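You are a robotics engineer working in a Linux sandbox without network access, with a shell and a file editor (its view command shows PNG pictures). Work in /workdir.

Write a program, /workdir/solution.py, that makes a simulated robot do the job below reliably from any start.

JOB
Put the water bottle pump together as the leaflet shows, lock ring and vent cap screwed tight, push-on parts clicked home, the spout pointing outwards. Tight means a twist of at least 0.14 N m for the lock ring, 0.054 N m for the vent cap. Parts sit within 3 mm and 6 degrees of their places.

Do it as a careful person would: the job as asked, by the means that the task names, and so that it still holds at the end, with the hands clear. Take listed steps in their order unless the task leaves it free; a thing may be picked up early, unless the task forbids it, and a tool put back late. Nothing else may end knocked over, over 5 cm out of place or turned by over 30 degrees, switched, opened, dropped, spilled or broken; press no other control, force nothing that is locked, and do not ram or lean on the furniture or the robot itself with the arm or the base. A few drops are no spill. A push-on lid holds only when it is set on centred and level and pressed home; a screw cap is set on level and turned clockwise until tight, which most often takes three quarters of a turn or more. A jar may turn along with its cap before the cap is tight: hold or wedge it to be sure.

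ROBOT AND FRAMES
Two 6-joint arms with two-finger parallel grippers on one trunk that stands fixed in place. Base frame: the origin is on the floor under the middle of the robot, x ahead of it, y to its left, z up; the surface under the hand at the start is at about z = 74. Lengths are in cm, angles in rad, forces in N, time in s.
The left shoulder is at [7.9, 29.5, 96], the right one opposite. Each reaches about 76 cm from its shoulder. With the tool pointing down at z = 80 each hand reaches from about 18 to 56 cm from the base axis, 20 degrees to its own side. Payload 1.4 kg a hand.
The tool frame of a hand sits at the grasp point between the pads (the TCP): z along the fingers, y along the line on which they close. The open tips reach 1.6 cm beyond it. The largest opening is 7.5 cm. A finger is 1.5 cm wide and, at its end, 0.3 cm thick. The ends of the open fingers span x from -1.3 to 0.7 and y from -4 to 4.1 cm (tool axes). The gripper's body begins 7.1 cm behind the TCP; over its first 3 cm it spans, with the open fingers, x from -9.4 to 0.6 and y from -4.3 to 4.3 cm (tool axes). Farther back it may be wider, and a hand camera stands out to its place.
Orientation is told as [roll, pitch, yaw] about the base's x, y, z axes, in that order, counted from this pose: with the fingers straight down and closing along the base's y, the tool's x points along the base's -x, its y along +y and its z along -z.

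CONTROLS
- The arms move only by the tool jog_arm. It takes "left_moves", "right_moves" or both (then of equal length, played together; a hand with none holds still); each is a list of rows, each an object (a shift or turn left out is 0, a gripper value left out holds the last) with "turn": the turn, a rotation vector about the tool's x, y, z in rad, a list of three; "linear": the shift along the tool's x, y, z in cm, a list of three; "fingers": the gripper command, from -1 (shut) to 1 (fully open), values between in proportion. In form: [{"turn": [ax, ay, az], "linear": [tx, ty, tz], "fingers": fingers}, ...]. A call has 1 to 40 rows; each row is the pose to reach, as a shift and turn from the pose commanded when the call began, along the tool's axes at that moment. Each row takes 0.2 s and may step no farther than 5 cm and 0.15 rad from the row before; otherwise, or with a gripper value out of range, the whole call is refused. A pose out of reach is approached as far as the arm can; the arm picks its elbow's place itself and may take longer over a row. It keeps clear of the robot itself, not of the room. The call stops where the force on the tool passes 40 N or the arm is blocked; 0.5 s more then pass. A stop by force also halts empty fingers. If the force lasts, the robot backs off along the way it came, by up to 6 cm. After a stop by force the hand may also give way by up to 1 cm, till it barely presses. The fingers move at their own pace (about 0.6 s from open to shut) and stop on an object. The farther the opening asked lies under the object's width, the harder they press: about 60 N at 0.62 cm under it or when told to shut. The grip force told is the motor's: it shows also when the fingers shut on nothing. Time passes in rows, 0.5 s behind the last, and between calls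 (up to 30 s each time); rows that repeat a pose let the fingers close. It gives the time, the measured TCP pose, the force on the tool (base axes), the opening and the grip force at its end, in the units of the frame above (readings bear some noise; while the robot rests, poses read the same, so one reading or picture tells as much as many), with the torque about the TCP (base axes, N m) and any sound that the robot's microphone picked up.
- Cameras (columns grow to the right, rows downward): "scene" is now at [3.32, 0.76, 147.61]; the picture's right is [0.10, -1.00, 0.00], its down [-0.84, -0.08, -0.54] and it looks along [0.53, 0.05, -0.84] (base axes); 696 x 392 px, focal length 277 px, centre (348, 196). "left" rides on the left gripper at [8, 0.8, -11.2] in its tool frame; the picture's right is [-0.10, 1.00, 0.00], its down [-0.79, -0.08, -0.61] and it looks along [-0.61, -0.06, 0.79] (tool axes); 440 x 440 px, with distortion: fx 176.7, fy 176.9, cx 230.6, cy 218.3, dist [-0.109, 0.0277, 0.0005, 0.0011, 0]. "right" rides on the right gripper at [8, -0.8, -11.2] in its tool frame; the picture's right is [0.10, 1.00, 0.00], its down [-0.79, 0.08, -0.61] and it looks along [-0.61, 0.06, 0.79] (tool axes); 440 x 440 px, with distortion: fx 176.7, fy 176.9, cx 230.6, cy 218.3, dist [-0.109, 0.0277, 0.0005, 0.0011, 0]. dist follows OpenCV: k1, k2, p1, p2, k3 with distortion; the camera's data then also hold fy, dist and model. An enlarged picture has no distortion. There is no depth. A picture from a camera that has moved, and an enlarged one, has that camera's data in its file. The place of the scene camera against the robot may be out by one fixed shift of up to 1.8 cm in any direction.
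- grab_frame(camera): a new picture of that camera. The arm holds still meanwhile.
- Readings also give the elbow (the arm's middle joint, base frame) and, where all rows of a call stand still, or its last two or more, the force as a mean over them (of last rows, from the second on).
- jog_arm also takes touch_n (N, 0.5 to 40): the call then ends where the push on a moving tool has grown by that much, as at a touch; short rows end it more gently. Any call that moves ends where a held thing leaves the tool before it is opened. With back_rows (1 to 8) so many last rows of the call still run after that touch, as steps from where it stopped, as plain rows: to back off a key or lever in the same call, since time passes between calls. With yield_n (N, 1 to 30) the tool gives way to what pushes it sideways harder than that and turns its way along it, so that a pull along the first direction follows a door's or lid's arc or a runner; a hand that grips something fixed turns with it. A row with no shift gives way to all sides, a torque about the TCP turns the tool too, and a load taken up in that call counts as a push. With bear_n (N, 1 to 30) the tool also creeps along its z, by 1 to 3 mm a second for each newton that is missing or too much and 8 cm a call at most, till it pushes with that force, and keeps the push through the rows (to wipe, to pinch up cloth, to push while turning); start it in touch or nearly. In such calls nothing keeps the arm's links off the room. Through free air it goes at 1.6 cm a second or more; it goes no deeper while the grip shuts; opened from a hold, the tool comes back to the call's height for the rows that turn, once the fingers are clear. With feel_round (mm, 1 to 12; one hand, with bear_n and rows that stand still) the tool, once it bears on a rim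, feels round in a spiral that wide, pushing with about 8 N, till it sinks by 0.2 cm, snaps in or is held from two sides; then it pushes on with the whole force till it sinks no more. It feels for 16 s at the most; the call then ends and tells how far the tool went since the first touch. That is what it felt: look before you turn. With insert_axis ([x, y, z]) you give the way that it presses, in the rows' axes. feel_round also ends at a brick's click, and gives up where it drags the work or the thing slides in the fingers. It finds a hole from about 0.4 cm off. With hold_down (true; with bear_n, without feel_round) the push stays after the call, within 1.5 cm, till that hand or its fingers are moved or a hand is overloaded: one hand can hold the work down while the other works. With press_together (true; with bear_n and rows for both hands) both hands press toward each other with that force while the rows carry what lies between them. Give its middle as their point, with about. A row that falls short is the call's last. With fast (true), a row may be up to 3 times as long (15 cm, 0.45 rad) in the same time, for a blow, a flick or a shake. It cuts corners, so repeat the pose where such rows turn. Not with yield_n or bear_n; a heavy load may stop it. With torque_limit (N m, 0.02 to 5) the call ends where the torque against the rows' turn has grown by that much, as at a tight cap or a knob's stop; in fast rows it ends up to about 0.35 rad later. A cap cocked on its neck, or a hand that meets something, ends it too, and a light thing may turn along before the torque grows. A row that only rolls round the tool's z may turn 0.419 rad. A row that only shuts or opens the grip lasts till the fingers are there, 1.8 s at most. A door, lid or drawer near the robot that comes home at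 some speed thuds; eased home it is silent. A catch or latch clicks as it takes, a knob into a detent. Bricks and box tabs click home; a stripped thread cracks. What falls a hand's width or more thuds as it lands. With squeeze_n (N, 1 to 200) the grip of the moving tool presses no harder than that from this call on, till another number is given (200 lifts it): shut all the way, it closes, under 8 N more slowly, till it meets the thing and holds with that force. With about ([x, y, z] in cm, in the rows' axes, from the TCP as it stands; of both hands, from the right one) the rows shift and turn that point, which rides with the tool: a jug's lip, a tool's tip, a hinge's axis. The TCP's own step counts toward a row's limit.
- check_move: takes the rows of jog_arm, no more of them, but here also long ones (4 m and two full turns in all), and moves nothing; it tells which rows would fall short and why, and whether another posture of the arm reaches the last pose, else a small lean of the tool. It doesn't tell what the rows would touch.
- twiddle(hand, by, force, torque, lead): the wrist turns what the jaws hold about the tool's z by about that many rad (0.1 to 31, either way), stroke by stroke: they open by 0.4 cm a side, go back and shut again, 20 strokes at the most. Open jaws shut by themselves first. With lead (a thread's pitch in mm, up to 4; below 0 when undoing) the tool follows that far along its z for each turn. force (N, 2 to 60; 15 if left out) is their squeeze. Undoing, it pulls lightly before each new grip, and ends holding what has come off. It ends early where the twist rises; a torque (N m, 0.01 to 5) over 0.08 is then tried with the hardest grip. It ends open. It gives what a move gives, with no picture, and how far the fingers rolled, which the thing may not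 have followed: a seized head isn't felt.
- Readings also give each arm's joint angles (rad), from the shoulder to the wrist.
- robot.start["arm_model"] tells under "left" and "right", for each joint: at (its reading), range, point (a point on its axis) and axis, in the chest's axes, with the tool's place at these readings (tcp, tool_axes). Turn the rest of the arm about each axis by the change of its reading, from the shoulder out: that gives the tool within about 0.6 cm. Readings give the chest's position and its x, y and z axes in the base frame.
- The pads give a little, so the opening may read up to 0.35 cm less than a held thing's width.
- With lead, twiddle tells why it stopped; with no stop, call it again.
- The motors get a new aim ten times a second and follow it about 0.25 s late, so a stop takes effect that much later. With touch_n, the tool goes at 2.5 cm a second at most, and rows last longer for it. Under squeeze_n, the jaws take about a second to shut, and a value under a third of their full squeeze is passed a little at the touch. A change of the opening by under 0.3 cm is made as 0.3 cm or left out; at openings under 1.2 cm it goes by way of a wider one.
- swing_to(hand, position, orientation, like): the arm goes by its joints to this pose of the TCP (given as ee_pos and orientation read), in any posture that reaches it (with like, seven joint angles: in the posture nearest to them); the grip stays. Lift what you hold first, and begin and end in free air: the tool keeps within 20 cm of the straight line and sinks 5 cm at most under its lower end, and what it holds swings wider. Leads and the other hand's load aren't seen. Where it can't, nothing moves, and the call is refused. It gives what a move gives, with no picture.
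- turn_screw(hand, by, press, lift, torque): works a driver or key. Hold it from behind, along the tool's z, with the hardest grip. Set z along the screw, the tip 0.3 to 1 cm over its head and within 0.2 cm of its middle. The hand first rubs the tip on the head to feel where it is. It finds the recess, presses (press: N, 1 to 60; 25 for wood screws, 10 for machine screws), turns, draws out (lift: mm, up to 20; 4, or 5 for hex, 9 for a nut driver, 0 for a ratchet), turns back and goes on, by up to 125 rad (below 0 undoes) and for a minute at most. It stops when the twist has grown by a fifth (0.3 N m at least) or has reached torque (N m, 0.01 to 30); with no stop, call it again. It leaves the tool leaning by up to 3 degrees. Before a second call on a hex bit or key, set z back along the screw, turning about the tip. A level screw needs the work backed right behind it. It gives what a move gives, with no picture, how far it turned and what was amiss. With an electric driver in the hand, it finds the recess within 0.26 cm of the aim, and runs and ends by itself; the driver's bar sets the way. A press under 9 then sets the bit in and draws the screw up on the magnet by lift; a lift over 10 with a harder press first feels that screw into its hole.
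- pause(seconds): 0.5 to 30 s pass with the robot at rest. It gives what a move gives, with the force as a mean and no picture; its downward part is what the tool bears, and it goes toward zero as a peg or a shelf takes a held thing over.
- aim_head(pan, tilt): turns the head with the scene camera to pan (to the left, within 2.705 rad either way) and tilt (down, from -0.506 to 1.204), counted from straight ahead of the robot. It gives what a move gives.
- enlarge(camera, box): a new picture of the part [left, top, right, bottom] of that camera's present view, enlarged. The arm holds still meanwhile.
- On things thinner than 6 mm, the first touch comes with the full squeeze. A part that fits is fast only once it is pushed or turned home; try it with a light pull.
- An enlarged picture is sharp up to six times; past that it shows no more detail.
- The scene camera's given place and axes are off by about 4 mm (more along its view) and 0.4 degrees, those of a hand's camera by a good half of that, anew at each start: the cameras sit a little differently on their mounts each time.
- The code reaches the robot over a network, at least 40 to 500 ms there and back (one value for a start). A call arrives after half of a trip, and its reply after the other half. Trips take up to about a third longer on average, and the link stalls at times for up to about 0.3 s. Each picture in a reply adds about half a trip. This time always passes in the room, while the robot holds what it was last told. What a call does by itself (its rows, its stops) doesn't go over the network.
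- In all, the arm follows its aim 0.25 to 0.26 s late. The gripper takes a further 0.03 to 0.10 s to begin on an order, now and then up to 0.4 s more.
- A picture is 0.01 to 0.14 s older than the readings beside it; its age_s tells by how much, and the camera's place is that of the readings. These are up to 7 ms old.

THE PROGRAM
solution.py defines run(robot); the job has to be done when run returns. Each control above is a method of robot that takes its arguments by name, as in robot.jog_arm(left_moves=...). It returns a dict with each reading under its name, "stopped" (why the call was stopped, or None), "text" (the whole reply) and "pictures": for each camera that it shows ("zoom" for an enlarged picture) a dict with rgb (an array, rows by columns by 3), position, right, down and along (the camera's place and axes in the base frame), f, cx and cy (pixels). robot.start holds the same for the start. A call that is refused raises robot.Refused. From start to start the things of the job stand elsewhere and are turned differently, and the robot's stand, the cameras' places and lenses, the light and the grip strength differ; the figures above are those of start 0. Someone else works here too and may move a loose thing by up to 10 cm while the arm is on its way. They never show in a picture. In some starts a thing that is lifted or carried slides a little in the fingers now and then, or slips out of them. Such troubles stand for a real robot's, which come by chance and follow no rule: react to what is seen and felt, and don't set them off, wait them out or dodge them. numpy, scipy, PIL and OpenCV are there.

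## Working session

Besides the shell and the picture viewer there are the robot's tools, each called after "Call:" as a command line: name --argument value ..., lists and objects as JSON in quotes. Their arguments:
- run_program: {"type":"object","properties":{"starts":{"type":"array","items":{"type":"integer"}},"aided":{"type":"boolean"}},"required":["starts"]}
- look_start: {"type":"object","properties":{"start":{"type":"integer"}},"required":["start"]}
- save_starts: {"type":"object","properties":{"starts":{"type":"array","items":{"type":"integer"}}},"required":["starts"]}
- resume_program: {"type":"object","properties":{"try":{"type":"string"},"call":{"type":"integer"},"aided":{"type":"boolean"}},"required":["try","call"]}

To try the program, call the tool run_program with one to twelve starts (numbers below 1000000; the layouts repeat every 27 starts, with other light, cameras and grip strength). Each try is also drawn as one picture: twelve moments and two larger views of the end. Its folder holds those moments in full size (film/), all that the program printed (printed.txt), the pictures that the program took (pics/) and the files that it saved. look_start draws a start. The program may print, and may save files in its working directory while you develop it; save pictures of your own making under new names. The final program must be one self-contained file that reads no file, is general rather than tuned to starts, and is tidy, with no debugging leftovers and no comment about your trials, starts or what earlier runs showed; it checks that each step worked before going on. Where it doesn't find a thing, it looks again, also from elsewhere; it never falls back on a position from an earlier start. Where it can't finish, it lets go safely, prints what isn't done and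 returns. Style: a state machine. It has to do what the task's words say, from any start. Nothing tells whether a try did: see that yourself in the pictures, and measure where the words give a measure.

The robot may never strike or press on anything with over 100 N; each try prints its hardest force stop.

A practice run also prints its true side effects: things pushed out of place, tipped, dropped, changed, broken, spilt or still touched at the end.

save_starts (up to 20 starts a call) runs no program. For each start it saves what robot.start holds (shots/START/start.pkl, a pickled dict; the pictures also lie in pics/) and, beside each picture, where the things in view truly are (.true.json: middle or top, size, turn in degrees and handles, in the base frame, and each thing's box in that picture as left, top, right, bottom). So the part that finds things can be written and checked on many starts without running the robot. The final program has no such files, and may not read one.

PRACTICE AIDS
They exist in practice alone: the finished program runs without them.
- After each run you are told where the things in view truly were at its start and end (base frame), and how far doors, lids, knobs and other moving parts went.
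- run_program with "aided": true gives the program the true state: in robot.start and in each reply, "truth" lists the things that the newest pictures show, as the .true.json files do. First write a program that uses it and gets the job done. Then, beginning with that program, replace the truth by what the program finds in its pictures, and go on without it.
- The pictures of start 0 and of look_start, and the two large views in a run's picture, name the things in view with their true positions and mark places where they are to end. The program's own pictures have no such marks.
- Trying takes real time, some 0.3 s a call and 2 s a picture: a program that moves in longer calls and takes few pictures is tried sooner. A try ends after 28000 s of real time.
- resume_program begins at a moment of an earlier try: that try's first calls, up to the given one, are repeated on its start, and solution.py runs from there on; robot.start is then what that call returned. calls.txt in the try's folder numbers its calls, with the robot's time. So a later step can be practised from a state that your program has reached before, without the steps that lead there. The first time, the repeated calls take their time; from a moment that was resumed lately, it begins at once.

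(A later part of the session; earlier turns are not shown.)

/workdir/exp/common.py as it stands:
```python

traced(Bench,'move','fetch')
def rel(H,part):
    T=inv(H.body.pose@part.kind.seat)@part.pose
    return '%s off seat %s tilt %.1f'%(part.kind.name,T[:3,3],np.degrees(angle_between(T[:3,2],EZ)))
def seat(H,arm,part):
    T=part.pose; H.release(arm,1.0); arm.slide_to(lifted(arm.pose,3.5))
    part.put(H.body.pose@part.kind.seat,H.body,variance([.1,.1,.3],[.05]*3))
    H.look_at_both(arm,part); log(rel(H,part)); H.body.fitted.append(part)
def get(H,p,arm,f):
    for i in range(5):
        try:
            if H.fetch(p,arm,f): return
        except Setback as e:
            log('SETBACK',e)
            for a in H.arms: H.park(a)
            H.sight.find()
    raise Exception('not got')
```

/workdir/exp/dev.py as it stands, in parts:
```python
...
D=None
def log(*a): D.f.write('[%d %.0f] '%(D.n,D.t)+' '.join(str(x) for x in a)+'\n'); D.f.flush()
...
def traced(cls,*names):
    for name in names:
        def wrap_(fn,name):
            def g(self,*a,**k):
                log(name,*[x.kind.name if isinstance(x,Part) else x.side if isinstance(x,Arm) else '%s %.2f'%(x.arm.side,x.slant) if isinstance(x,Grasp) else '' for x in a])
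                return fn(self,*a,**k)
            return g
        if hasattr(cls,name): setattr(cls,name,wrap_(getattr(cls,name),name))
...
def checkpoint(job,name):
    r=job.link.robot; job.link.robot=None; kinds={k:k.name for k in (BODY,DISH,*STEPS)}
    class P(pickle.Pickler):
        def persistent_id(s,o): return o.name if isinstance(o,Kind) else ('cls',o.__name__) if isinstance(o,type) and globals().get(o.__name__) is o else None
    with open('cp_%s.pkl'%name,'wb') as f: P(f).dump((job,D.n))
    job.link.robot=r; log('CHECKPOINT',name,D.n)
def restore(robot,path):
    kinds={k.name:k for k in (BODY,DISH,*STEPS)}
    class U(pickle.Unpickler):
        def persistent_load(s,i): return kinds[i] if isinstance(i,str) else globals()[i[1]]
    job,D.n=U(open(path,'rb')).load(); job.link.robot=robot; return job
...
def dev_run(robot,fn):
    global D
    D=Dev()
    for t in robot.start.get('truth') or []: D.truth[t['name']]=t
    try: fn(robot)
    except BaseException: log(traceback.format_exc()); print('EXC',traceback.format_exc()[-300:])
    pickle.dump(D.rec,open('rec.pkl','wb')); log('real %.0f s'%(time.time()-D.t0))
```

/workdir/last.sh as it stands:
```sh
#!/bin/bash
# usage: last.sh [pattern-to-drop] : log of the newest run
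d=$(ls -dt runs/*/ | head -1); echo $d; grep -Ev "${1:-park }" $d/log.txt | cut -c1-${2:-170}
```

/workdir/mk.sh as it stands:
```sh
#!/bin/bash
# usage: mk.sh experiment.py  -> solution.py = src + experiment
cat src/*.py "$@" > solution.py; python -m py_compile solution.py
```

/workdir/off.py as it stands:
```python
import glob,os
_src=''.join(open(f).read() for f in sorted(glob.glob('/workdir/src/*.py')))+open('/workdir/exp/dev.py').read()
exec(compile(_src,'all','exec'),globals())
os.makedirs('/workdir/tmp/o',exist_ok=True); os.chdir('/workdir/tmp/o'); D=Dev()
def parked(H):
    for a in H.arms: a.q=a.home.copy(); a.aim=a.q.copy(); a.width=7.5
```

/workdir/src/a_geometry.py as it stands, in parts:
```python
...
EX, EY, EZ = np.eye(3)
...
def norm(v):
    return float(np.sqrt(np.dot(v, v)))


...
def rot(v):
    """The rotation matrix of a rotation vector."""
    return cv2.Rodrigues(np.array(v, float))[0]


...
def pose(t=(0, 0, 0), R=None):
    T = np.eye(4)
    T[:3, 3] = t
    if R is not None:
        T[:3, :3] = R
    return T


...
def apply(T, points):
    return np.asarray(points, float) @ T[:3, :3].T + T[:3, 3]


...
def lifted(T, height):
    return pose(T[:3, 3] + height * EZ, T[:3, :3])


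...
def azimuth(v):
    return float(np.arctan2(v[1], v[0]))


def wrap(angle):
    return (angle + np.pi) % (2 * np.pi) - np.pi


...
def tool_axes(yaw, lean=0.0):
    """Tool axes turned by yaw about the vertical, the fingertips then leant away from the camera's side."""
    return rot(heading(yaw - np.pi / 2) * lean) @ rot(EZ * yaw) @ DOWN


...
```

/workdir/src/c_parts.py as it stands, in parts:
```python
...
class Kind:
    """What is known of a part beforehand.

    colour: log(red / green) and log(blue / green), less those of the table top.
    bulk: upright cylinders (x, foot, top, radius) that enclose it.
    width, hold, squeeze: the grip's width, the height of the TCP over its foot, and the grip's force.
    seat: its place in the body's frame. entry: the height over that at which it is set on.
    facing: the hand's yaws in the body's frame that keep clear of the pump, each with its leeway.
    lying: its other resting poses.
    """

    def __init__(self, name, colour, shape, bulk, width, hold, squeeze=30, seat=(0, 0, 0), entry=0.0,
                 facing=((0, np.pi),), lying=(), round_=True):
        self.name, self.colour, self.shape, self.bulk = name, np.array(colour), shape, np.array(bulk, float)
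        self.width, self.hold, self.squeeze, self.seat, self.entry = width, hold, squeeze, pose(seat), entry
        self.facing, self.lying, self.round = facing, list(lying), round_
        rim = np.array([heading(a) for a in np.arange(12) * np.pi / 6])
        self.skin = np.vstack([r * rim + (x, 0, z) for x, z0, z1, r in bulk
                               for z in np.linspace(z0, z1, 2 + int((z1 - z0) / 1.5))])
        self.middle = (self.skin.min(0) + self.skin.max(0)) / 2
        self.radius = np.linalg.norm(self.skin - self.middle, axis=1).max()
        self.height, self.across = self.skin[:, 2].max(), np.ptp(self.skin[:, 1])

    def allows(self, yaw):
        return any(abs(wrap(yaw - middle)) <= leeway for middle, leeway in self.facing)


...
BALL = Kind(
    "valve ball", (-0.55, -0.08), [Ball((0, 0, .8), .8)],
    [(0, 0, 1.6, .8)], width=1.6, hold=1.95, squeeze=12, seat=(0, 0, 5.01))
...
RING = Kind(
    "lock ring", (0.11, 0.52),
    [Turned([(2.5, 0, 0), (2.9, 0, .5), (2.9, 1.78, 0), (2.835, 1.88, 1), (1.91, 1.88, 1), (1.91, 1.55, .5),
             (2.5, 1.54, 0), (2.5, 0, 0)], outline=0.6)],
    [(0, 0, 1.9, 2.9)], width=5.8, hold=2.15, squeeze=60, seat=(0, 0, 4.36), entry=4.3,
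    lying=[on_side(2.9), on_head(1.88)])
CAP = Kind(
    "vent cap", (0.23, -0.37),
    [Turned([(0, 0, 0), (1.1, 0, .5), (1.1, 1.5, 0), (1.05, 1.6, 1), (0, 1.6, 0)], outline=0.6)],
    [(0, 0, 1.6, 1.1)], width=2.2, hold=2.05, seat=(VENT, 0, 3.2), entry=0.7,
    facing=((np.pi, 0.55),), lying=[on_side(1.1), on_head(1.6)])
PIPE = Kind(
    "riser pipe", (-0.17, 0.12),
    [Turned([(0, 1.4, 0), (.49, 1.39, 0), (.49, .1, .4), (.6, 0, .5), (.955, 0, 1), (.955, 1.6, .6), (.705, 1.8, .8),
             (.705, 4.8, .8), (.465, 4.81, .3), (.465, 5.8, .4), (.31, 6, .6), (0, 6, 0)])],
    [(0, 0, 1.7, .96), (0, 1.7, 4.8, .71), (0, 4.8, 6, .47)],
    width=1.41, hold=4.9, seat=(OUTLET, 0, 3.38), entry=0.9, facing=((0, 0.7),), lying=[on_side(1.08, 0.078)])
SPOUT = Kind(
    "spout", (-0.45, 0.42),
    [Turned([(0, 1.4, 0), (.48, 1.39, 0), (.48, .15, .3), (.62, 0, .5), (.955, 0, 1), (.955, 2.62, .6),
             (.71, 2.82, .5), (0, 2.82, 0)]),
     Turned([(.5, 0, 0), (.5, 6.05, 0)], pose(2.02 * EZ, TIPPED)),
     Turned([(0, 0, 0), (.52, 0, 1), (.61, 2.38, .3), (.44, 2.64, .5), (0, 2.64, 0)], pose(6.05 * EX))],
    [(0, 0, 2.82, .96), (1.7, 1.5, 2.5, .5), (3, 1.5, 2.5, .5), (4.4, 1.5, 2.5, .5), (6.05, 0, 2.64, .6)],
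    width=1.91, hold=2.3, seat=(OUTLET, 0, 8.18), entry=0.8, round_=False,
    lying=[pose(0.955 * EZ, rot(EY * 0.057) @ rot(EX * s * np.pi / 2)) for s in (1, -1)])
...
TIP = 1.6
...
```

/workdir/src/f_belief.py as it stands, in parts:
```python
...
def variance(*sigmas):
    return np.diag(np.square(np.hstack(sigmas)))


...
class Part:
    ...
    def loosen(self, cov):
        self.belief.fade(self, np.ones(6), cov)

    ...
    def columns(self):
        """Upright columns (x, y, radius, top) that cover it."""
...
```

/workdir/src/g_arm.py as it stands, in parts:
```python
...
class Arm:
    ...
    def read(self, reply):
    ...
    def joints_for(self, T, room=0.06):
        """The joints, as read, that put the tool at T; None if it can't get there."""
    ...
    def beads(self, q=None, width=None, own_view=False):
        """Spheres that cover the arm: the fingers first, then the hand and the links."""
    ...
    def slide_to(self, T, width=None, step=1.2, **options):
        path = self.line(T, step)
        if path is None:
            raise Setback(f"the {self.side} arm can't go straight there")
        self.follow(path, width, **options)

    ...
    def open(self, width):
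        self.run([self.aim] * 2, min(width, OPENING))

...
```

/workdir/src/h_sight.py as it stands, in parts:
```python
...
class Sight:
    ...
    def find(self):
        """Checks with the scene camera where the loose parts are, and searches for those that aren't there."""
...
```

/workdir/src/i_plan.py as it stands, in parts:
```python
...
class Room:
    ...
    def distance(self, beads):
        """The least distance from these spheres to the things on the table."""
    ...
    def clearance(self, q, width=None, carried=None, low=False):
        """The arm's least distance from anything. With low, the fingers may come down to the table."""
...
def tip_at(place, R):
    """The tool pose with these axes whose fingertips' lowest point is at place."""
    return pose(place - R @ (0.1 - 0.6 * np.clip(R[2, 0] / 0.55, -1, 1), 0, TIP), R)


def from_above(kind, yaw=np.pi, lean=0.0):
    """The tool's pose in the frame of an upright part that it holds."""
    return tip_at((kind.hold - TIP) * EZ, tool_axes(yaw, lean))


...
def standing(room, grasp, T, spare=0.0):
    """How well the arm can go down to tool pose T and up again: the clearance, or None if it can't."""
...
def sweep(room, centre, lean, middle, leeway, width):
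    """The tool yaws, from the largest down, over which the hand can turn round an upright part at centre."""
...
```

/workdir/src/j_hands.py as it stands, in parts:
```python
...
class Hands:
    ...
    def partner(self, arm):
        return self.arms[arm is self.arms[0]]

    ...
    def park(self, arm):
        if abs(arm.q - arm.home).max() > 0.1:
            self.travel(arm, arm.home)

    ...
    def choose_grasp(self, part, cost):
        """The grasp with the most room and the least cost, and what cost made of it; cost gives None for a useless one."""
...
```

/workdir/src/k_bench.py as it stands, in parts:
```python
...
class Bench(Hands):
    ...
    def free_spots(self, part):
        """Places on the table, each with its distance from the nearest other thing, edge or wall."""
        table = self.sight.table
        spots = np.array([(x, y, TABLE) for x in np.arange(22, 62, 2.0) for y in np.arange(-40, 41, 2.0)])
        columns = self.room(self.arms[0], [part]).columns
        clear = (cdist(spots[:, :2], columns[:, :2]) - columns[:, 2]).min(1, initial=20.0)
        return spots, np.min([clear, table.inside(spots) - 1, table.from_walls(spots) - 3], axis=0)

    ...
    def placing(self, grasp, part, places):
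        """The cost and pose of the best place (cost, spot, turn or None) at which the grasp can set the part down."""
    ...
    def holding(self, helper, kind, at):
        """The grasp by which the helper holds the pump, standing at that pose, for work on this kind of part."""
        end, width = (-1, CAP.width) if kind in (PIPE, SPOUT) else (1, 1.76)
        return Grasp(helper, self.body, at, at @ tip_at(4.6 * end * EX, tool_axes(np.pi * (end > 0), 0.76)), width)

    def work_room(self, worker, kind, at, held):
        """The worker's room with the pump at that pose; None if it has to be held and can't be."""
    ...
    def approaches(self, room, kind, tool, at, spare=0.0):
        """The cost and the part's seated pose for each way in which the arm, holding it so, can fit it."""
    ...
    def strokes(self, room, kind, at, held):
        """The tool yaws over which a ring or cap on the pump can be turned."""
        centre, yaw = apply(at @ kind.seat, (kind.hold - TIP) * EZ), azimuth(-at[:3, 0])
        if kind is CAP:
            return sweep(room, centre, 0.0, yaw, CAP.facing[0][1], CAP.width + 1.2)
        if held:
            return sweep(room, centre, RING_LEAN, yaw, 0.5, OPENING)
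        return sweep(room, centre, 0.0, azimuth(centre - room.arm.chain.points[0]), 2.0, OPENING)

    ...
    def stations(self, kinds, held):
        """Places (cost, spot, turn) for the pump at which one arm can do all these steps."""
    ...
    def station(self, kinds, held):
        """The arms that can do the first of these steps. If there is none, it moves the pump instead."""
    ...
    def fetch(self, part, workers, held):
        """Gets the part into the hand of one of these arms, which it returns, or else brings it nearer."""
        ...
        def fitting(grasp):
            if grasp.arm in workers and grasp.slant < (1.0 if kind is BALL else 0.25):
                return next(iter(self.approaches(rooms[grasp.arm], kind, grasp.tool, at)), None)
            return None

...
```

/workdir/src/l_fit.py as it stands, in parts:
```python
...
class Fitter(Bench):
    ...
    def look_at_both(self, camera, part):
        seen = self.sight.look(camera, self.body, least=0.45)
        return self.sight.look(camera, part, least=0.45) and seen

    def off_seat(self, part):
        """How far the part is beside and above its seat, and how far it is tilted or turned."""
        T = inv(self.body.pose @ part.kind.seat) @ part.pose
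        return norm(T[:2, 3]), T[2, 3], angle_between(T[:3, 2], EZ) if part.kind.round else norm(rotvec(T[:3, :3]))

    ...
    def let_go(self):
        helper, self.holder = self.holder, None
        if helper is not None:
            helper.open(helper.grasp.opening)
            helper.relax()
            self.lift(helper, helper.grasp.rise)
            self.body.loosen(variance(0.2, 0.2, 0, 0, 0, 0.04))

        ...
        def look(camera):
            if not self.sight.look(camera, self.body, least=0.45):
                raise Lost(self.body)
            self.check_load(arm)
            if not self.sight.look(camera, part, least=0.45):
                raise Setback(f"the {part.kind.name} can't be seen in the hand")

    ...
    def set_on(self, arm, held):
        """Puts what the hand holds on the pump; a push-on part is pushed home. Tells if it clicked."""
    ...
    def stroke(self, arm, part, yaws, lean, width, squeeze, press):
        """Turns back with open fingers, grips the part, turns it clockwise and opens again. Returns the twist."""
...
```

```bash
cd /workdir; cat > tmp/t2.py <<'E'
exec(open('/workdir/off.py').read())
H=restore(None,'/workdir/runs/023_start0/cp_atring.pkl'); H.__class__=Fitter; parked(H); L,R=H.arms
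spots,clear=H.free_spots(H.body)
n=0
for worker in H.arms:
    own,other=((spots-a.chain.points[0])[:,:2] for a in (worker,H.partner(worker)))
    near=np.linalg.norm(own,axis=1)
    for i in np.flatnonzero((clear>7)&(near>27)&(near<48)):
        for t in np.arange(-.9,1,.3):
            at=pose(spots[i],rot((azimuth(other[i])+np.pi+t)*EZ)); kind=CAP; spare=.1
            room=H.work_room(worker,kind,at,True)
            if room is None: continue
            g=H.holding(H.partner(worker),kind,at); ar=H.room(g.arm,[H.body],alone=True); ar.columns[:,2]+=.8
            if standing(ar,g,at@g.tool,spare) is None: continue
            n+=1
            if n%25: continue
            centre,yaw=apply(at@kind.seat,(kind.hold-TIP)*EZ),azimuth(-at[:3,0])
            print(worker.side,spots[i],t,centre)
            for d in np.linspace(.55,-.55,6):
                q=worker.joints_for(tip_at(centre,tool_axes(yaw+d,0)),-9)
                if q is None: print('  none'); continue
                b=worker.beads(q,3.4); dd=cdist(b[:,:3],room.other[:,:3])-b[:,3:]-room.other[:,3]; k=np.unravel_index(dd.argmin(),dd.shape)
                print('  %.2f'%d,q,'room %.2f clear %.2f dist %.2f partner %.2f'%(worker.chain.room(q),room.clearance(q,3.4),room.distance(b),dd.min()),k,len(b))
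E
time python tmp/t2.py; python - <<'E'
exec(open('/workdir/off.py').read())
H=restore(None,'/workdir/runs/023_start0/cp_atring.pkl'); print(H.arms[0].chain.low,H.arms[0].chain.high)
E
```

```text
left [34. 20. 74.] 0.8999999999999996 [32.17 24.47 77.65]
  0.55 [0.13 0.15 2.49 0.44 1.58 2.65] room -0.59 clear 1.18 dist 9.00 partner 1.18 (np.int64(81), np.int64(62)) 91
  0.33 [0.1  0.17 2.46 0.45 1.58 2.39] room -0.33 clear 0.74 dist 9.00 partner 0.74 (np.int64(81), np.int64(76)) 91
  0.11 [0.07 0.2  2.43 0.45 1.58 2.15] room -0.09 clear 0.20 dist 9.00 partner 0.20 (np.int64(81), np.int64(76)) 91
  -0.11 [0.06 0.22 2.39 0.46 1.58 1.91] room 0.15 clear 0.74 dist 9.00 partner 0.74 (np.int64(81), np.int64(76)) 91
  -0.33 [0.05 0.25 2.35 0.47 1.58 1.69] room 0.37 clear 1.18 dist 9.00 partner 1.18 (np.int64(81), np.int64(64)) 91
  -0.55 [0.05 0.28 2.31 0.48 1.58 1.47] room 0.59 clear 2.02 dist 9.00 partner 2.02 (np.int64(81), np.int64(64)) 91
left [46.  6. 74.] -2.220446049250313e-16 [49.59  9.23 77.65]
  0.55 [0.36 0.97 1.13 0.97 1.58 1.65] room 0.40 clear 1.17 dist 3.70 partner 1.17 (np.int64(81), np.int64(62)) 91
  0.33 [0.37 1.02 1.04 1.01 1.58 1.44] room 0.40 clear 0.73 dist 2.70 partner 0.73 (np.int64(81), np.int64(76)) 91
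  0.11 [0.37 1.07 0.95 1.06 1.58 1.22] room 0.35 clear 0.19 dist 1.70 partner 0.19 (np.int64(81), np.int64(76)) 91
  -0.11 [0.38 1.12 0.85 1.1  1.58 1.01] room 0.30 clear 0.73 dist 1.20 partner 0.73 (np.int64(81), np.int64(76)) 91
  -0.33 [0.39 1.17 0.75 1.15 1.58 0.8 ] room 0.26 clear 0.70 dist 0.70 partner 1.17 (np.int64(81), np.int64(64)) 91
  -0.55 [0.41 1.21 0.66 1.2  1.58 0.6 ] room 0.21 clear 0.70 dist 0.70 partner 2.00 (np.int64(81), np.int64(64)) 91
right [ 34. -16.  74.] -0.9 [ 32.33 -20.53  77.65]
  0.55 [0.19 0.31 2.29 0.51 1.57 1.53] room 0.53 clear 1.98 dist 9.00 partner 1.98 (np.int64(81), np.int64(62)) 91
  0.33 [0.2  0.28 2.33 0.5  1.57 1.75] room 0.30 clear 1.19 dist 9.00 partner 1.19 (np.int64(81), np.int64(62)) 91
  0.11 [0.21 0.25 2.37 0.49 1.58 1.99] room 0.07 clear 0.69 dist 9.00 partner 0.69 (np.int64(81), np.int64(76)) 91
  -0.11 [0.23 0.22 2.41 0.48 1.58 2.23] room -0.17 clear 0.22 dist 9.00 partner 0.22 (np.int64(81), np.int64(76)) 91
  -0.33 [0.26 0.2  2.43 0.47 1.58 2.48] room -0.42 clear 0.83 dist 9.00 partner 0.83 (np.int64(81), np.int64(76)) 91
  -0.55 [0.3  0.19 2.45 0.47 1.58 2.74] room -0.68 clear 1.26 dist 9.00 partner 1.26 (np.int64(81), np.int64(64)) 91
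right [ 50. -12.  74.] -0.6000000000000001 [ 51.   -16.73  77.65]
  0.55 [0.21 1.05 1.   1.06 1.57 0.98] room 0.38 clear 1.70 dist 1.70 partner 1.98 (np.int64(81), np.int64(62)) 91
  0.33 [0.2  1.   1.09 1.02 1.57 1.2 ] room 0.42 clear 1.20 dist 2.70 partner 1.20 (np.int64(81), np.int64(62)) 91
  0.11 [0.2  0.95 1.18 0.98 1.57 1.41] room 0.47 clear 0.70 dist 3.72 partner 0.70 (np.int64(81), np.int64(76)) 91
  -0.11 [0.2  0.91 1.26 0.94 1.57 1.63] room 0.43 clear 0.22 dist 4.72 partner 0.22 (np.int64(81), np.int64(76)) 91
  -0.33 [0.2  0.87 1.33 0.9  1.57 1.86] room 0.20 clear 0.83 dist 5.71 partner 0.83 (np.int64(81), np.int64(76)) 91
  -0.55 [0.21 0.84 1.4  0.87 1.58 2.09] room -0.03 clear 1.26 dist 5.50 partner 1.26 (np.int64(81), np.int64(64)) 91
[-2.58 -1.54  0.03 -1.54  0.03 -2.06] [3.02 2.06 3.05 1.54 3.11 2.06]
real	0m2.294s
user	0m2.404s
sys	0m0.045s
```

```bash
cd /workdir; python - <<'E'
def sub(f,a,b,n=1):
    s=open(f).read(); assert s.count(a)>=1,(f,a); open(f,'w').write(s.replace(a,b) if n==0 else s.replace(a,b,n))
sub('src/c_parts.py',"""facing=((0, np.pi),), lying=(), round_=True):""","""facing=((0, np.pi),), lean=0.0, lying=(), round_=True):""")
sub('src/c_parts.py',"self.facing, self.lying, self.round = facing, list(lying), round_","self.facing, self.lean, self.lying, self.round = facing, lean, list(lying), round_")
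sub('src/c_parts.py',"facing=((np.pi, 0.55),), lying","facing=((np.pi, 0.55),), lean=-0.2, lying")
sub('src/c_parts.py',"each with its leeway.\n","each with its leeway.\n    lean: the hand's lean that keeps clear of the other hand.\n")
sub('src/i_plan.py',"""def from_above(kind, yaw=np.pi, lean=0.0):
    \"\"\"The tool's pose in the frame of an upright part that it holds.\"\"\"
    return tip_at((kind.hold - TIP) * EZ, tool_axes(yaw, lean))""","""def from_above(kind, yaw=np.pi, slant=0.0):
    \"\"\"The tool's pose in the frame of an upright part that it holds.\"\"\"
    return tip_at((kind.hold - TIP) * EZ, tool_axes(yaw, slant or kind.lean))""")
sub('src/k_bench.py',"sweep(room, centre, 0.0, yaw, CAP.facing","sweep(room, centre, CAP.lean, yaw, CAP.facing")
sub('src/k_bench.py',"grasp.slant < (1.0 if kind is BALL else 0.25)","grasp.slant < (1.0 if kind is BALL else 0.25)")
E
cat > sub.py <<'E'
def sub(f,a,b,n=1):
    f='/workdir/'+f if not f.startswith('/') else f
    s=open(f).read(); assert s.count(a)>=1,(f,a); assert n==0 or s.count(a)==1,('many',f,a); open(f,'w').write(s.replace(a,b))
E
cat > tmp/t3.py <<'E'
exec(open('/workdir/off.py').read())
H=restore(None,'/workdir/runs/023_start0/cp_atring.pkl'); H.__class__=Fitter; parked(H); L,R=H.arms
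for kinds in ([CAP],[RING,CAP],[PIPE,SPOUT]):
    t=time.time(); s=H.stations(kinds,True); print([k.name for k in kinds],len(s),time.time()-t,[(round(c,1),p[:2].round(),round(np.degrees(wrap(a)))) for c,p,a in s[:5]])
    t=time.time(); g,pl=H.choose_grasp(H.body,lambda g:H.placing(g,H.body,s)); print(g and (g.arm.side,g.slant,pl[:3,3],np.degrees(azimuth(pl[:3,0]))),time.time()-t)
E
python tmp/t3.py
```

```text
['vent cap'] 24 2.3969004154205322 [(np.float64(1.8), array([40.,  8.]), 168), (np.float64(1.9), array([38., 10.]), 172), (np.float64(2.0), array([36., 12.]), -168), (np.float64(2.1), array([42.,  8.]), 167), (np.float64(2.1), array([34., 14.]), -165)]
('left', 0, array([39.99,  7.99, 74.01]), np.float64(-131.81840595613187)) 0.42293643951416016
['lock ring', 'vent cap'] 8 2.3332300186157227 [(np.float64(1.8), array([40.,  8.]), 168), (np.float64(1.9), array([38., 10.]), 172), (np.float64(2.1), array([42.,  8.]), 167), (np.float64(2.1), array([40.,  8.]), -174), (np.float64(2.4), array([42.,  8.]), -176)]
('left', 0, array([39.99,  7.99, 74.01]), np.float64(-131.81840595613187)) 0.2596104145050049
['riser pipe', 'spout'] 0 2.4641339778900146 []
None 0.17537355422973633
```

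```bash
cd /workdir; cat > tmp/t1.py <<'E'
exec(open('/workdir/off.py').read())
H=restore(None,'/workdir/runs/023_start0/cp_atring.pkl'); H.__class__=Fitter; parked(H); L,R=H.arms
spots,clear=H.free_spots(H.body)
import collections
for kind in (PIPE,SPOUT):
  cnt=collections.Counter(); n=0
  for worker in H.arms:
    own,other=((spots-a.chain.points[0])[:,:2] for a in (worker,H.partner(worker)))
    near=np.linalg.norm(own,axis=1)
    for i in np.flatnonzero((clear>7)&(near>27)&(near<48)):
        for t in np.arange(-.9,1,.3):
            at=pose(spots[i],rot((azimuth(other[i])+t)*EZ)); spare=.1
            room=H.work_room(worker,kind,at,True)
            if room is None: cnt['noroom']+=1; continue
            g=H.holding(H.partner(worker),kind,at); ar=H.room(g.arm,[H.body],alone=True); ar.columns[:,2]+=.8
            if standing(ar,g,at@g.tool,spare) is None: cnt['standing']+=1; continue
            if not H.approaches(room,kind,from_above(kind),at,spare):
                cnt['appr']+=1; n+=1
                if n%12==0:
                  for h in (0,kind.entry+4.5):
                    T=lifted(at@kind.seat,h)@from_above(kind,0 if kind is PIPE else np.pi); q=worker.joints_for(T,-9)
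                    if q is None: print('  none'); continue
                    b=worker.beads(q,3.4); dd=cdist(b[:,:3],room.other[:,:3])-b[:,3:]-room.other[:,3]; k=np.unravel_index(dd.argmin(),dd.shape)
                    print(worker.side,spots[i],'%.1f'%t,q,'room %.2f clear %.2f dist %.2f partner %.2f'%(worker.chain.room(q),room.clearance(q,3.4),room.distance(b),dd.min()),int(k[0]),int(k[1]))
                continue
            cnt['ok']+=1
  print(kind.name,cnt)
E
time python tmp/t1.py
```

```text
riser pipe Counter({'noroom': 722, 'standing': 389, 'ok': 94, 'appr': 6})
left [32. 20. 74.] 0.6 [ 0.35  0.15  2.21  0.71  1.58 -1.09] room 0.83 clear 0.77 dist 9.00 partner 0.77 22 62
left [32. 20. 74.] 0.6 [ 0.35  0.06  2.08  0.93  1.58 -1.09] room 0.61 clear 3.08 dist 9.00 partner 3.08 22 90
left [34. 20. 74.] 0.6 [ 0.33  0.22  2.13  0.72  1.58 -1.14] room 0.82 clear 0.77 dist 9.00 partner 0.77 22 62
left [34. 20. 74.] 0.6 [ 0.33  0.13  2.    0.93  1.58 -1.14] room 0.60 clear 3.07 dist 9.00 partner 3.07 22 90
left [38. 10. 74.] -0.0 [ 0.55  0.5   1.73  0.83  1.57 -1.69] room 0.37 clear 0.76 dist 8.02 partner 0.76 22 62
left [38. 10. 74.] -0.0 [ 0.55  0.43  1.61  1.02  1.57 -1.69] room 0.37 clear 2.94 dist 9.00 partner 2.94 22 90
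left [42.  8. 74.] 0.9 [ 0.55  0.64  1.5   0.92  1.58 -0.87] room 0.62 clear 0.76 dist 7.91 partner 0.76 22 62
left [42.  8. 74.] 0.9 [ 0.55  0.59  1.37  1.11  1.58 -0.88] room 0.43 clear 4.05 dist 9.00 partner 4.05 22 90
right [ 32. -18.  74.] -0.9 [ 0.43  0.21  2.16  0.75  1.58 -0.78] room 0.78 clear 0.80 dist 9.00 partner 0.80 22 62
right [ 32. -18.  74.] -0.9 [ 0.42  0.12  2.03  0.97  1.58 -0.78] room 0.57 clear 4.21 dist 9.00 partner 4.21 53 90
right [ 34. -18.  74.] -0.9 [ 0.4   0.27  2.08  0.77  1.58 -0.84] room 0.76 clear 0.80 dist 9.00 partner 0.80 22 62
right [ 34. -18.  74.] -0.9 [ 0.4   0.18  1.95  0.98  1.58 -0.84] room 0.56 clear 4.20 dist 9.00 partner 4.20 53 90
right [ 40. -24.  74.] -0.6 [ 0.17  0.41  1.88  0.83  1.58 -1.4 ] room 0.66 clear 0.80 dist 9.00 partner 0.80 22 62
right [ 40. -24.  74.] -0.6 [ 0.17  0.34  1.75  1.02  1.58 -1.4 ] room 0.51 clear 3.26 dist 9.00 partner 3.26 53 90
right [ 50. -14.  74.] -0.0 [ 0.35  0.9   1.07  1.15  1.58 -2.05] room 0.01 clear 0.80 dist 3.00 partner 0.80 53 64
right [ 50. -14.  74.] -0.0 [ 0.35  0.88  0.89  1.35  1.58 -2.05] room 0.01 clear 3.00 dist 3.00 partner 3.13 22 90
spout Counter({'noroom': 722, 'standing': 389, 'appr': 100})
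real	0m4.238s
user	0m4.400s
sys	0m0.040s
```

```bash
cd /workdir; python - <<'E'
from sub import sub
sub('src/c_parts.py',"entry=0.8, round_=False,","entry=0.8, lean=0.14, round_=False,")
E
python tmp/t3.py
cat > exp/e14.py <<'E'
traced(Fitter,'hold','let_go','approach','land','hook','station','hand_over','pick','reach','push','leave')
def tr(H,n):
    b,r=D.truth['pump body'],D.truth[n]; return 'body %d %s rel %d z %.2f tilt %s'%(b['yaw'],b['centre'],(r['yaw']-b['yaw'])%360,r['foot_top_z'][0]-74,r['tilt'])
def bring(H,p,kinds,held):
    for i in range(6):
        for a in H.arms: H.park(a)
        H.sight.find(); t=time.time(); w=H.station(kinds,held); log('station',[a.side for a in w],time.time()-t)
        if w:
            arm=H.fetch(p,w,held)
            if arm: return arm
    raise Exception('not got')
def main(robot):
    H=restore(robot,'/workdir/runs/023_start0/cp_atring.pkl'); H.__class__=Fitter; S=H.sight; L,R=H.arms; b=H.body
    ring=H.parts[RING]; yaw=azimuth(b.pose[:3,0])
    log(H.stroke(L,ring,yaw+np.linspace(.4,-.4,9),-.4,7.5,20,0)); S.look(S.head,b); log(tr(H,'lock ring'))
    L.slide_to(L.pose@pose(-8*EZ)); H.park(L); H.holder=R; R.grasp=H.holding(R,PIPE,b.pose); H.let_go()
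    checkpoint(H,'ringdone')
    p=H.parts[CAP]; arm=bring(H,p,[CAP],True)
    checkpoint(H,'capheld')
    H.set_on(arm,True); H.look_at_both(arm,p); log(H.off_seat(p),tr(H,'vent cap')); checkpoint(H,'capon')
def run(robot): dev_run(robot,main)
E
sed -i 's/^LIMIT=.*/LIMIT=300/' exp/dev.py; ./mk.sh exp/dev.py exp/common.py exp/e14.py
```

```text
['vent cap'] 24 2.47231125831604 [(np.float64(1.8), array([40.,  8.]), 168), (np.float64(1.9), array([38., 10.]), 172), (np.float64(2.0), array([36., 12.]), -168), (np.float64(2.1), array([42.,  8.]), 167), (np.float64(2.1), array([34., 14.]), -165)]
('left', 0, array([39.99,  7.99, 74.01]), np.float64(-131.81840595613187)) 0.4480891227722168
['lock ring', 'vent cap'] 8 2.4195518493652344 [(np.float64(1.8), array([40.,  8.]), 168), (np.float64(1.9), array([38., 10.]), 172), (np.float64(2.1), array([42.,  8.]), 167), (np.float64(2.1), array([40.,  8.]), -174), (np.float64(2.4), array([42.,  8.]), -176)]
('left', 0, array([39.99,  7.99, 74.01]), np.float64(-131.81840595613187)) 0.25553035736083984
['riser pipe', 'spout'] 30 0.5660645961761475 [(np.float64(1.8), array([40.,  8.]), -12), (np.float64(1.9), array([38., 10.]), -8), (np.float64(2.0), array([36., 12.]), 12), (np.float64(2.1), array([42.,  8.]), -13), (np.float64(2.1), array([34., 14.]), 15)]
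('left', 0, array([40.01,  8.01, 74.01]), np.float64(48.181594043868124)) 0.27871179580688477
```

Call:
resume_program --try "023_start0" --call 532 --aided true

```text
start 0: the program ran to its end; ended at 803 s after 105 calls; force stops 0; side effects: pump body is still touched; picture: runs/025_start0/film.png
truly, at the start (base frame, cm): pump body middle [49.0, 1.4, 76.9], turned -98.0 degrees; seal ring middle [57.8, -2.6, 74.4], turned -31.0 degrees; valve ball middle [46.4, 17.2, 75.2], turned -120.0 degrees; bellows middle [34.6, 19.7, 77.6], turned 105.0 degrees; valve cage middle [47.1, 29.6, 75.3], turned 165.0 degrees; lock ring middle [50.5, -13.4, 74.9], turned 114.0 degrees; vent cap middle [42.8, -12.9, 74.8], turned 132.0 degrees; riser pipe middle [41.4, -2.6, 74.8], turned 158.0 degrees; spout middle [34.4, 1.0, 74.8], turned 129.0 degrees; press top middle [51.0, -25.9, 75.0], turned -49.0 degrees; new lamp disc middle [37.0, -50.0, 74.9], turned -90.0 degrees; small dish middle [46.4, 17.2, 74.5], turned -120.0 degrees; frosted lens middle [47.0, -47.0, 74.8], turned -90.0 degrees; spot lamp base middle [44.0, -65.0, 76.9], turned -90.0 degrees; reflector middle [55.0, -53.0, 75.2], turned -90.0 degrees; burnt lamp disc middle [33.0, -75.0, 74.9], turned -90.0 degrees
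truly, at the end (base frame, cm): pump body middle [41.3, 8.1, 76.9], turned -135.0 degrees; valve ball middle [41.4, 8.2, 79.8], turned -69.0 degrees; bellows middle [41.4, 8.2, 82.4], turned 89.0 degrees; valve cage middle [41.4, 8.2, 80.1], turned 152.0 degrees; lock ring middle [41.4, 8.2, 79.3], turned 176.0 degrees; vent cap middle [44.8, 11.6, 78.4], turned -107.0 degrees; riser pipe middle [41.4, -2.6, 74.8], turned 158.0 degrees; spout middle [34.4, 1.0, 74.8], turned 129.0 degrees; press top middle [51.0, -25.9, 75.0], turned -49.0 degrees; small dish middle [46.4, 17.2, 74.5], turned -120.0 degrees; leaflet middle [72.5, 0.3, 87.3], turned -88.0 degrees; pump carton middle [80.0, 33.0, 81.5], turned -76.0 degrees
```

```bash
cd /workdir; ./last.sh | tail -90
```

```text
[540 666] let_go
[543 672] CHECKPOINT ringdone 543
[546 675]   fit#2 s pump body 0.77 658 [ 0.03 -0.01 -0.04] [-0.1 -0.  -1. ]
[546 675]   fit#3 s dish 0.70 128 [-0.04 -0.07  0.08] [ 0.1 -0.2 -0.1]
[547 675]   fit#4 s vent cap 0.92 51 [ 0.01 -0.01 -0.02] [-0.  -0.1 -0.1]
[547 675]   fit#5 s riser pipe 0.83 136 [-0.01 -0.    0.  ] [ 0.3 -0.  -0.1]
[547 675]   fit#6 s spout 0.76 172 [ 0.08  0.   -0.21] [0.4 0.4 0.1]
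[548 675]   fit#7 s press top 0.86 194 [-0.06  0.04  0.09] [-0.2 -0.3  0.2]
[548 675] station  
[548 675] move pump body 
[548 675] pick pump body left 0.00
[548 675] take pump body left 0.00
[548 675] reach pump body left 0.00
[550 684]   fit#8 l pump body 0.64 467 [-0.06  0.11  0.03] [-0.1  0.3 -0.1]
[552 688]   hover l 1 calls; miss [0.06 0.11 0.01] [-0.7 -0.6  0.2] up 28 lag [  4  21   8  -9  16 -10]
[553 688]   fit#9 l pump body 0.74 498 [-0.05 -0.11 -0.  ] [-0.3  0.3  0. ]
[553 688]   hover l 0 calls; miss [0.05 0.07 0.  ] [-0.7 -0.6  0.2] up 27 lag [  4  21   8  -9  16 -10]
[554 690]   descend [-0.09 -0.08 -0.07  0.83  0.67 -0.24] F [-0.  1.  2. -3. 10.  1.]
[556 693] put_down left 
[558 698]   fit#10 l pump body 0.74 467 [0.24 0.16 0.  ] [-0.1 -0.4  0.5]
[560 703]   hover l 1 calls; miss [ 0.14 -0.2  -0.12] [-0.6 -0.7  0.6] up 27 lag [ 6 15  7 -8  8 11]
[562 705]   descend [-0.16  0.17  0.09  0.68  0.69 -0.58] F [-3.  3.  7. -5. -9. -4.]
[564 709] station [] 32.89169692993164
[567 712]   fit#11 s pump body 0.77 643 [ 0.   -0.1   0.04] [-0.5  0.  -0.5]
[567 712]   fit#12 s dish 0.70 126 [-0.03 -0.06  0.07] [ 0.1 -0.2 -0.1]
[568 712]   fit#13 s vent cap 0.92 51 [ 0.01 -0.01 -0.01] [-0.  -0.1 -0.1]
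[568 712]   fit#14 s riser pipe 0.81 135 [-0.02 -0.    0.01] [ 0.3 -0.  -0. ]
[569 712]   fit#15 s spout 0.76 169 [ 0.08  0.   -0.21] [0.4 0.4 0.1]
[570 712]   fit#16 s press top 0.86 194 [-0.05  0.03  0.08] [-0.2 -0.2  0.1]
[570 712] station  
[570 712] station ['left'] 0.02370166778564453
[570 712] fetch vent cap  
[570 712] move vent cap 
[570 712] pick vent cap left 0.78
[570 712] take vent cap left 0.78
[570 712] reach vent cap left 0.78
[572 719]   fit#17 l vent cap 0.87 151 [ 0.09 -0.06 -0.  ] [-0.3  0.  -0.1]
[575 725]   hover l 2 calls; miss [0.04 0.11 0.02] [ 0.   0.  -0.1] up 35 lag [  5  28 -16  -5  16 -12]
[576 725]   fit#18 l vent cap 0.88 174 [-0.21 -0.13 -0.06] [-0.3  0.3  1.1]
[577 727]   hover l 1 calls; miss [0.01 0.03 0.  ] [-0.1  0.1  1.1] up 33 lag [  6  28 -16  -6  17 -10]
[578 728]   descend [ 0.02 -0.08  0.1   0.16 -0.29 -1.08] F [-6.  6.  3. -3. 10. -4.]
[580 731] put_down left 
[582 736]   fit#19 l vent cap 0.92 134 [0.27 0.09 0.04] [-0.1 -0.5  0.1]
[586 744]   hover l 3 calls; miss [-0.13  0.13  0.07] [0.3 0.1 0. ] up 37 lag [  3  14 -11  -3 -14 -14]
[587 745]   descend [ 0.26 -0.02  0.03 -0.14 -0.39  0.11] F [-4. -0.  6.  1.  5. 14.]
[592 750]   fit#20 s pump body 0.77 639 [-0.02 -0.02  0.04] [-0.4  0.  -0. ]
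[592 750]   fit#21 s dish 0.70 126 [-0.03 -0.05  0.07] [ 0.1 -0.2 -0.1]
[593 750]   fit#22 s vent cap 0.91 47 [-0.13 -0.02 -0.02] [ 0. -0.  0.]
[593 750]   fit#23 s riser pipe 0.82 135 [-0.02 -0.    0.01] [ 0.2 -0.  -0. ]
[594 750]   fit#24 s spout 0.75 169 [ 0.08  0.   -0.2 ] [0.4 0.4 0.1]
[595 750]   fit#25 s press top 0.86 194 [-0.04  0.03  0.07] [-0.2 -0.2  0.1]
[595 750] station  
[595 750] station ['left'] 0.020630359649658203
[595 750] fetch vent cap  
[595 750] pick vent cap left 0.00
[595 750] take vent cap left 0.00
[595 750] reach vent cap left 0.00
[597 754]   fit#26 l vent cap 0.83 140 [0.   0.02 0.08] [-0.1 -0.1 -0. ]
[600 759]   hover l 2 calls; miss [-0.04  0.15  0.01] [-0.2 -0.3  0. ] up 24 lag [ 5 22  6 -5 15  9]
[601 759]   fit#27 l vent cap 0.86 162 [0.01 0.03 0.04] [-0.2  0.1 -0. ]
[602 762]   hover l 1 calls; miss [-0.01 -0.04  0.01] [-0.2 -0.2 -0.2] up 23 lag [ 7 22  5 -5 15 11]
[603 763]   descend [0.06 0.04 0.1  0.28 0.16 0.17] F [ -5.   0.   3. -13.   0.  -1.]
[605 766] CHECKPOINT capheld 605
[605 766] approach left 
[606 768] hold right 
[606 768] reach pump body right 0.00
[608 772]   fit#28 r pump body 0.84 627 [ 0.19 -0.    0.02] [ 0.3 -0.2  0.6]
[610 777]   hover r 1 calls; miss [-0.   -0.15  0.06] [-0.6  0.2  0.5] up 39 lag [  4  25 -16  -5  12   5]
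[611 777]   fit#29 r pump body 0.65 334 [-0.08 -0.12 -0.01] [-0.   0.   0.8]
[612 780]   hover r 1 calls; miss [ 0.04 -0.09  0.02] [-0.3  0.   0.8] up 34 lag [  3  24 -16  -4  11   4]
[613 781]   descend [-0.03  0.17  0.07  0.54 -0.18 -0.92] F [-3. -4.  4.  0.  6.  8.]
[615 785] land left 
[616 785]   fit#30 l pump body 0.66 375 [0.02 0.04 0.09] [-0.7  0.4 -2.7]
[617 785]   fit#31 l vent cap 0.87 103 [0.15 0.06 0.2 ] [ 0.2 -0.5 -0. ]
[619 789]   hover l 1 calls; miss [-0.04  0.01  0.02] [-0.5 -0.2 -0.1] up 36 lag [  5  31  -2  -2  13 -15]
[620 789]   fit#32 l pump body 0.66 351 [-0.12 -0.08  0.07] [-0.6  0.5 -0.1]
[621 789]   fit#33 l vent cap 0.87 105 [-0.03  0.02  0.06] [-0.1  0.1 -0. ]
[622 789]   fit#34 s pump body 0.73 334 [-0.05  0.01  0.03] [-0.3 -0.1  0. ]
[623 789]   fit#35 s vent cap 0.96 18 [-0.01  0.02 -0.05] [-0.5  0.2 -0.1]
[625 794]   hover l 2 calls; miss [0.01 0.07 0.01] [-0.6 -0.2  0.2] up 25 lag [  5  20  -2  -8  12 -12]
[626 794]   fit#36 l pump body 0.68 330 [-0.14 -0.    0.13] [-0.5  0.7 -0.2]
[627 794]   fit#37 l vent cap 0.88 104 [-0.04 -0.01  0.11] [-0.1  0.5  0. ]
[627 794]   hover l 0 calls; miss [-0.02  0.08  0.02] [-0.6 -0.3  0.2] up 25 lag [  5  20  -2  -8  12 -12]
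[630 797]   descend [ 0.12 -0.21  0.25  0.34 -0.13 -0.28] F [ -9.   4.   5.   2. -11.   7.]
[634 802] leave left
[636 803]   fit#38 l pump body 0.65 313 [ 0.01 -0.05  0.07] [-0.5  0.5  0.4]
[637 803]   fit#39 l vent cap 0.85 170 [0.02 0.01 0.06] [-1.1 -0.3  0. ]
[637 803] (0.009446233881866193, np.float64(0.39609887112909803), 0.008588357704232868) body -135 [41.3, 8.1, 76.9] rel 28 z 3.60 tilt 0
[637 803] CHECKPOINT capon 637
[637 803] real 131 s
```

```bash
cd /workdir; python - <<'E'
s=open('exp/e14.py').read()
open('exp/common.py','w').write('\ntraced(Bench,"move","fetch")\n'+s[:s.index('def main')])
E
cat > exp/e15.py <<'E'
def main(robot):
    H=restore(robot,'/workdir/runs/025_start0/cp_capon.pkl'); S=H.sight; L,R=H.arms; b=H.body; p=H.parts[CAP]
    room=H.room(L,[b,p]); yaws=H.strokes(room,CAP,b.pose,True); log(yaws)
    for i in range(16):
        tw=H.stroke(L,p,yaws,CAP.lean,3.4,20,3); H.sight.look(L,p); log('twist %.2f'%tw,H.off_seat(p),tr(H,'vent cap'))
        if i%4==3: checkpoint(H,'cap%d'%i)
        if tw>.4: break
def run(robot): dev_run(robot,main)
E
./mk.sh exp/dev.py exp/common.py exp/e15.py
```

```text
(no output)
```

Call:
resume_program --try "025_start0" --call 637 --aided true

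```text
start 0: the program ran to its end; ended at 973 s after 96 calls; force stops 0; side effects: pump body is still touched; picture: runs/026_start0/film.png
truly, at the start (base frame, cm): pump body middle [49.0, 1.4, 76.9], turned -98.0 degrees; seal ring middle [57.8, -2.6, 74.4], turned -31.0 degrees; valve ball middle [46.4, 17.2, 75.2], turned -120.0 degrees; bellows middle [34.6, 19.7, 77.6], turned 105.0 degrees; valve cage middle [47.1, 29.6, 75.3], turned 165.0 degrees; lock ring middle [50.5, -13.4, 74.9], turned 114.0 degrees; vent cap middle [42.8, -12.9, 74.8], turned 132.0 degrees; riser pipe middle [41.4, -2.6, 74.8], turned 158.0 degrees; spout middle [34.4, 1.0, 74.8], turned 129.0 degrees; press top middle [51.0, -25.9, 75.0], turned -49.0 degrees; new lamp disc middle [37.0, -50.0, 74.9], turned -90.0 degrees; small dish middle [46.4, 17.2, 74.5], turned -120.0 degrees; frosted lens middle [47.0, -47.0, 74.8], turned -90.0 degrees; spot lamp base middle [44.0, -65.0, 76.9], turned -90.0 degrees; reflector middle [55.0, -53.0, 75.2], turned -90.0 degrees; burnt lamp disc middle [33.0, -75.0, 74.9], turned -90.0 degrees
truly, at the end (base frame, cm): pump body middle [41.3, 8.2, 76.9], turned -134.0 degrees; bellows middle [41.5, 8.3, 82.4], turned 90.0 degrees; lock ring middle [41.4, 8.3, 79.3], turned 177.0 degrees; vent cap middle [44.8, 11.7, 78.0], turned -26.0 degrees; riser pipe middle [41.4, -2.6, 74.8], turned 158.0 degrees; spout middle [34.4, 1.0, 74.8], turned 129.0 degrees; small dish middle [46.4, 17.2, 74.5], turned -120.0 degrees; leaflet middle [72.5, 0.3, 87.3], turned -88.0 degrees; pump carton middle [80.0, 33.0, 81.5], turned -76.0 degrees
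```

```bash
cd /workdir; ./last.sh | tail -50
```

```text
runs/026_start0/
[637 0] [1.34 1.24 1.14 1.04 0.94 0.84 0.74 0.64 0.54 0.44 0.34 0.24]
[643 814]   fit#1 l vent cap 0.86 173 [-0.07 -0.01  0.02] [ 0.3  0.3 -0. ]
[643 814] twist 0.09 (0.02001047500756718, np.float64(0.40481738157093616), 0.009521494593172015) body -135 [41.3, 8.1, 76.9] rel 325 z 3.60 tilt 0
[649 824]   fit#2 l vent cap 0.87 173 [0.06 0.12 0.01] [-0.  -0.1 -0. ]
[649 824] twist 0.08 (0.0158883991748075, np.float64(0.4094673765005865), 0.009482668546795824) body -135 [41.3, 8.1, 76.9] rel 261 z 3.50 tilt 0
[655 835]   fit#3 l vent cap 0.87 170 [-0.05  0.04 -0.02] [-0.3  0.2  0. ]
[655 835] twist 0.08 (0.018667721897838455, np.float64(0.40619915188821665), 0.01054807373484576) body -135 [41.3, 8.1, 76.9] rel 197 z 3.50 tilt 0
[661 846]   fit#4 l vent cap 0.87 170 [-0.08  0.08 -0.01] [-0.1  0.3 -0. ]
[661 846] twist 0.05 (0.023646362127883937, np.float64(0.40523269307811915), 0.011308929770085583) body -135 [41.3, 8.1, 76.9] rel 134 z 3.50 tilt 0
[661 846] CHECKPOINT cap3 661
[667 856]   fit#5 l vent cap 0.86 170 [-0.04  0.   -0.02] [-0.   0.2 -0. ]
[667 856] twist 0.13 (0.024672185323123545, np.float64(0.40109553184800006), 0.011883077972506666) body -135 [41.3, 8.1, 76.9] rel 72 z 3.50 tilt 0
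[673 867]   fit#6 l vent cap 0.85 170 [-0.    0.01 -0.09] [ 0.1 -0.1 -0. ]
[673 867] twist 0.05 (0.023621065639548588, np.float64(0.3887467160838298), 0.011531147352625799) body -135 [41.3, 8.1, 76.9] rel 11 z 3.50 tilt 0
[679 877]   fit#7 l vent cap 0.88 170 [-0.08 -0.05 -0.08] [-0.  -0.1 -0. ]
[679 877] twist 0.06 (0.022741441836209693, np.float64(0.3773773959168949), 0.011213052932289474) body -135 [41.3, 8.1, 76.9] rel 310 z 3.40 tilt 0
[685 888]   fit#8 l vent cap 0.85 174 [-0.    0.08 -0.03] [ 0.1  0.  -0. ]
[685 888] twist 0.08 (0.024168039585540438, np.float64(0.37541154833321855), 0.011149081069021384) body -135 [41.3, 8.1, 76.9] rel 249 z 3.40 tilt 0
[685 888] CHECKPOINT cap7 685
[691 898]   fit#9 l vent cap 0.86 170 [-0.03  0.01 -0.05] [ 0.   0.2 -0. ]
[691 898] twist 0.10 (0.024580771759212063, np.float64(0.36972799656861355), 0.011381643461678668) body -134 [41.3, 8.2, 76.9] rel 187 z 3.40 tilt 0
[697 909]   fit#10 l vent cap 0.87 170 [ 0.02  0.08 -0.13] [ 0.1 -0.2 -0. ]
[697 909] twist 0.09 (0.0247329977444916, np.float64(0.3592297139382339), 0.011050901059161315) body -134 [41.3, 8.2, 76.9] rel 125 z 3.40 tilt 0
[703 920]   fit#11 l vent cap 0.86 170 [-0.08 -0.02 -0.14] [-0.1 -0.1 -0. ]
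[703 920] twist 0.11 (0.023692608487081, np.float64(0.3464898999587689), 0.01086848935929716) body -134 [41.3, 8.2, 76.9] rel 62 z 3.30 tilt 0
[709 930]   fit#12 l vent cap 0.86 174 [-0.01  0.12 -0.09] [-0.   0.3 -0. ]
[709 930] twist 0.11 (0.02594228245987191, np.float64(0.3403507098588676), 0.011184954507039085) body -134 [41.3, 8.2, 76.9] rel 0 z 3.30 tilt 0
[709 930] CHECKPOINT cap11 709
[715 941]   fit#13 l vent cap 0.86 170 [-0.04  0.06 -0.11] [-0.1  0.1 -0. ]
[715 941] twist 0.10 (0.027323996503856234, np.float64(0.33293137460714206), 0.011332718233383507) body -134 [41.3, 8.2, 76.9] rel 298 z 3.30 tilt 0
[721 951]   fit#14 l vent cap 0.85 169 [-0.03  0.1  -0.13] [ 0.1  0.  -0. ]
[721 951] twist 0.12 (0.029564344833316436, np.float64(0.32494477465175464), 0.011247219234466073) body -134 [41.3, 8.2, 76.9] rel 235 z 3.30 tilt 0
[727 962]   fit#15 l vent cap 0.87 170 [ 0.02  0.05 -0.15] [-0.  -0.3  0. ]
[727 962] twist 0.08 (0.030431521773683672, np.float64(0.31587361889292254), 0.010913212418226122) body -134 [41.3, 8.2, 76.9] rel 172 z 3.30 tilt 0
[733 973]   fit#16 l vent cap 0.86 169 [-0.02  0.04 -0.18] [-0.1  0.1  0. ]
[733 973] twist 0.10 (0.030901741605989803, np.float64(0.3054388589299606), 0.011042082971132192) body -134 [41.3, 8.2, 76.9] rel 108 z 3.20 tilt 0
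[733 973] CHECKPOINT cap15 733
[733 973] real 219 s
```

```bash
cd /workdir; cat > exp/e16.py <<'E'
def main(robot):
    H=restore(robot,'/workdir/runs/026_start0/cp_cap15.pkl'); S=H.sight; L,R=H.arms; b=H.body; p=H.parts[CAP]
    room=H.room(L,[b,p]); yaws=H.strokes(room,CAP,b.pose,True); log(yaws); n=0
    for i in range(8):
        p.loosen(variance(0,0,.2,0,0,0))
        tw=H.stroke(L,p,yaws,CAP.lean,3.4,20,3); H.sight.look(L,p); log('twist %.2f'%tw,H.off_seat(p),tr(H,'vent cap'))
        checkpoint(H,'cap%d'%i)
        n+=tw>.17
        if n>1: break
def run(robot): dev_run(robot,main)
E
./mk.sh exp/dev.py exp/common.py exp/e16.py
```

```text
(no output)
```

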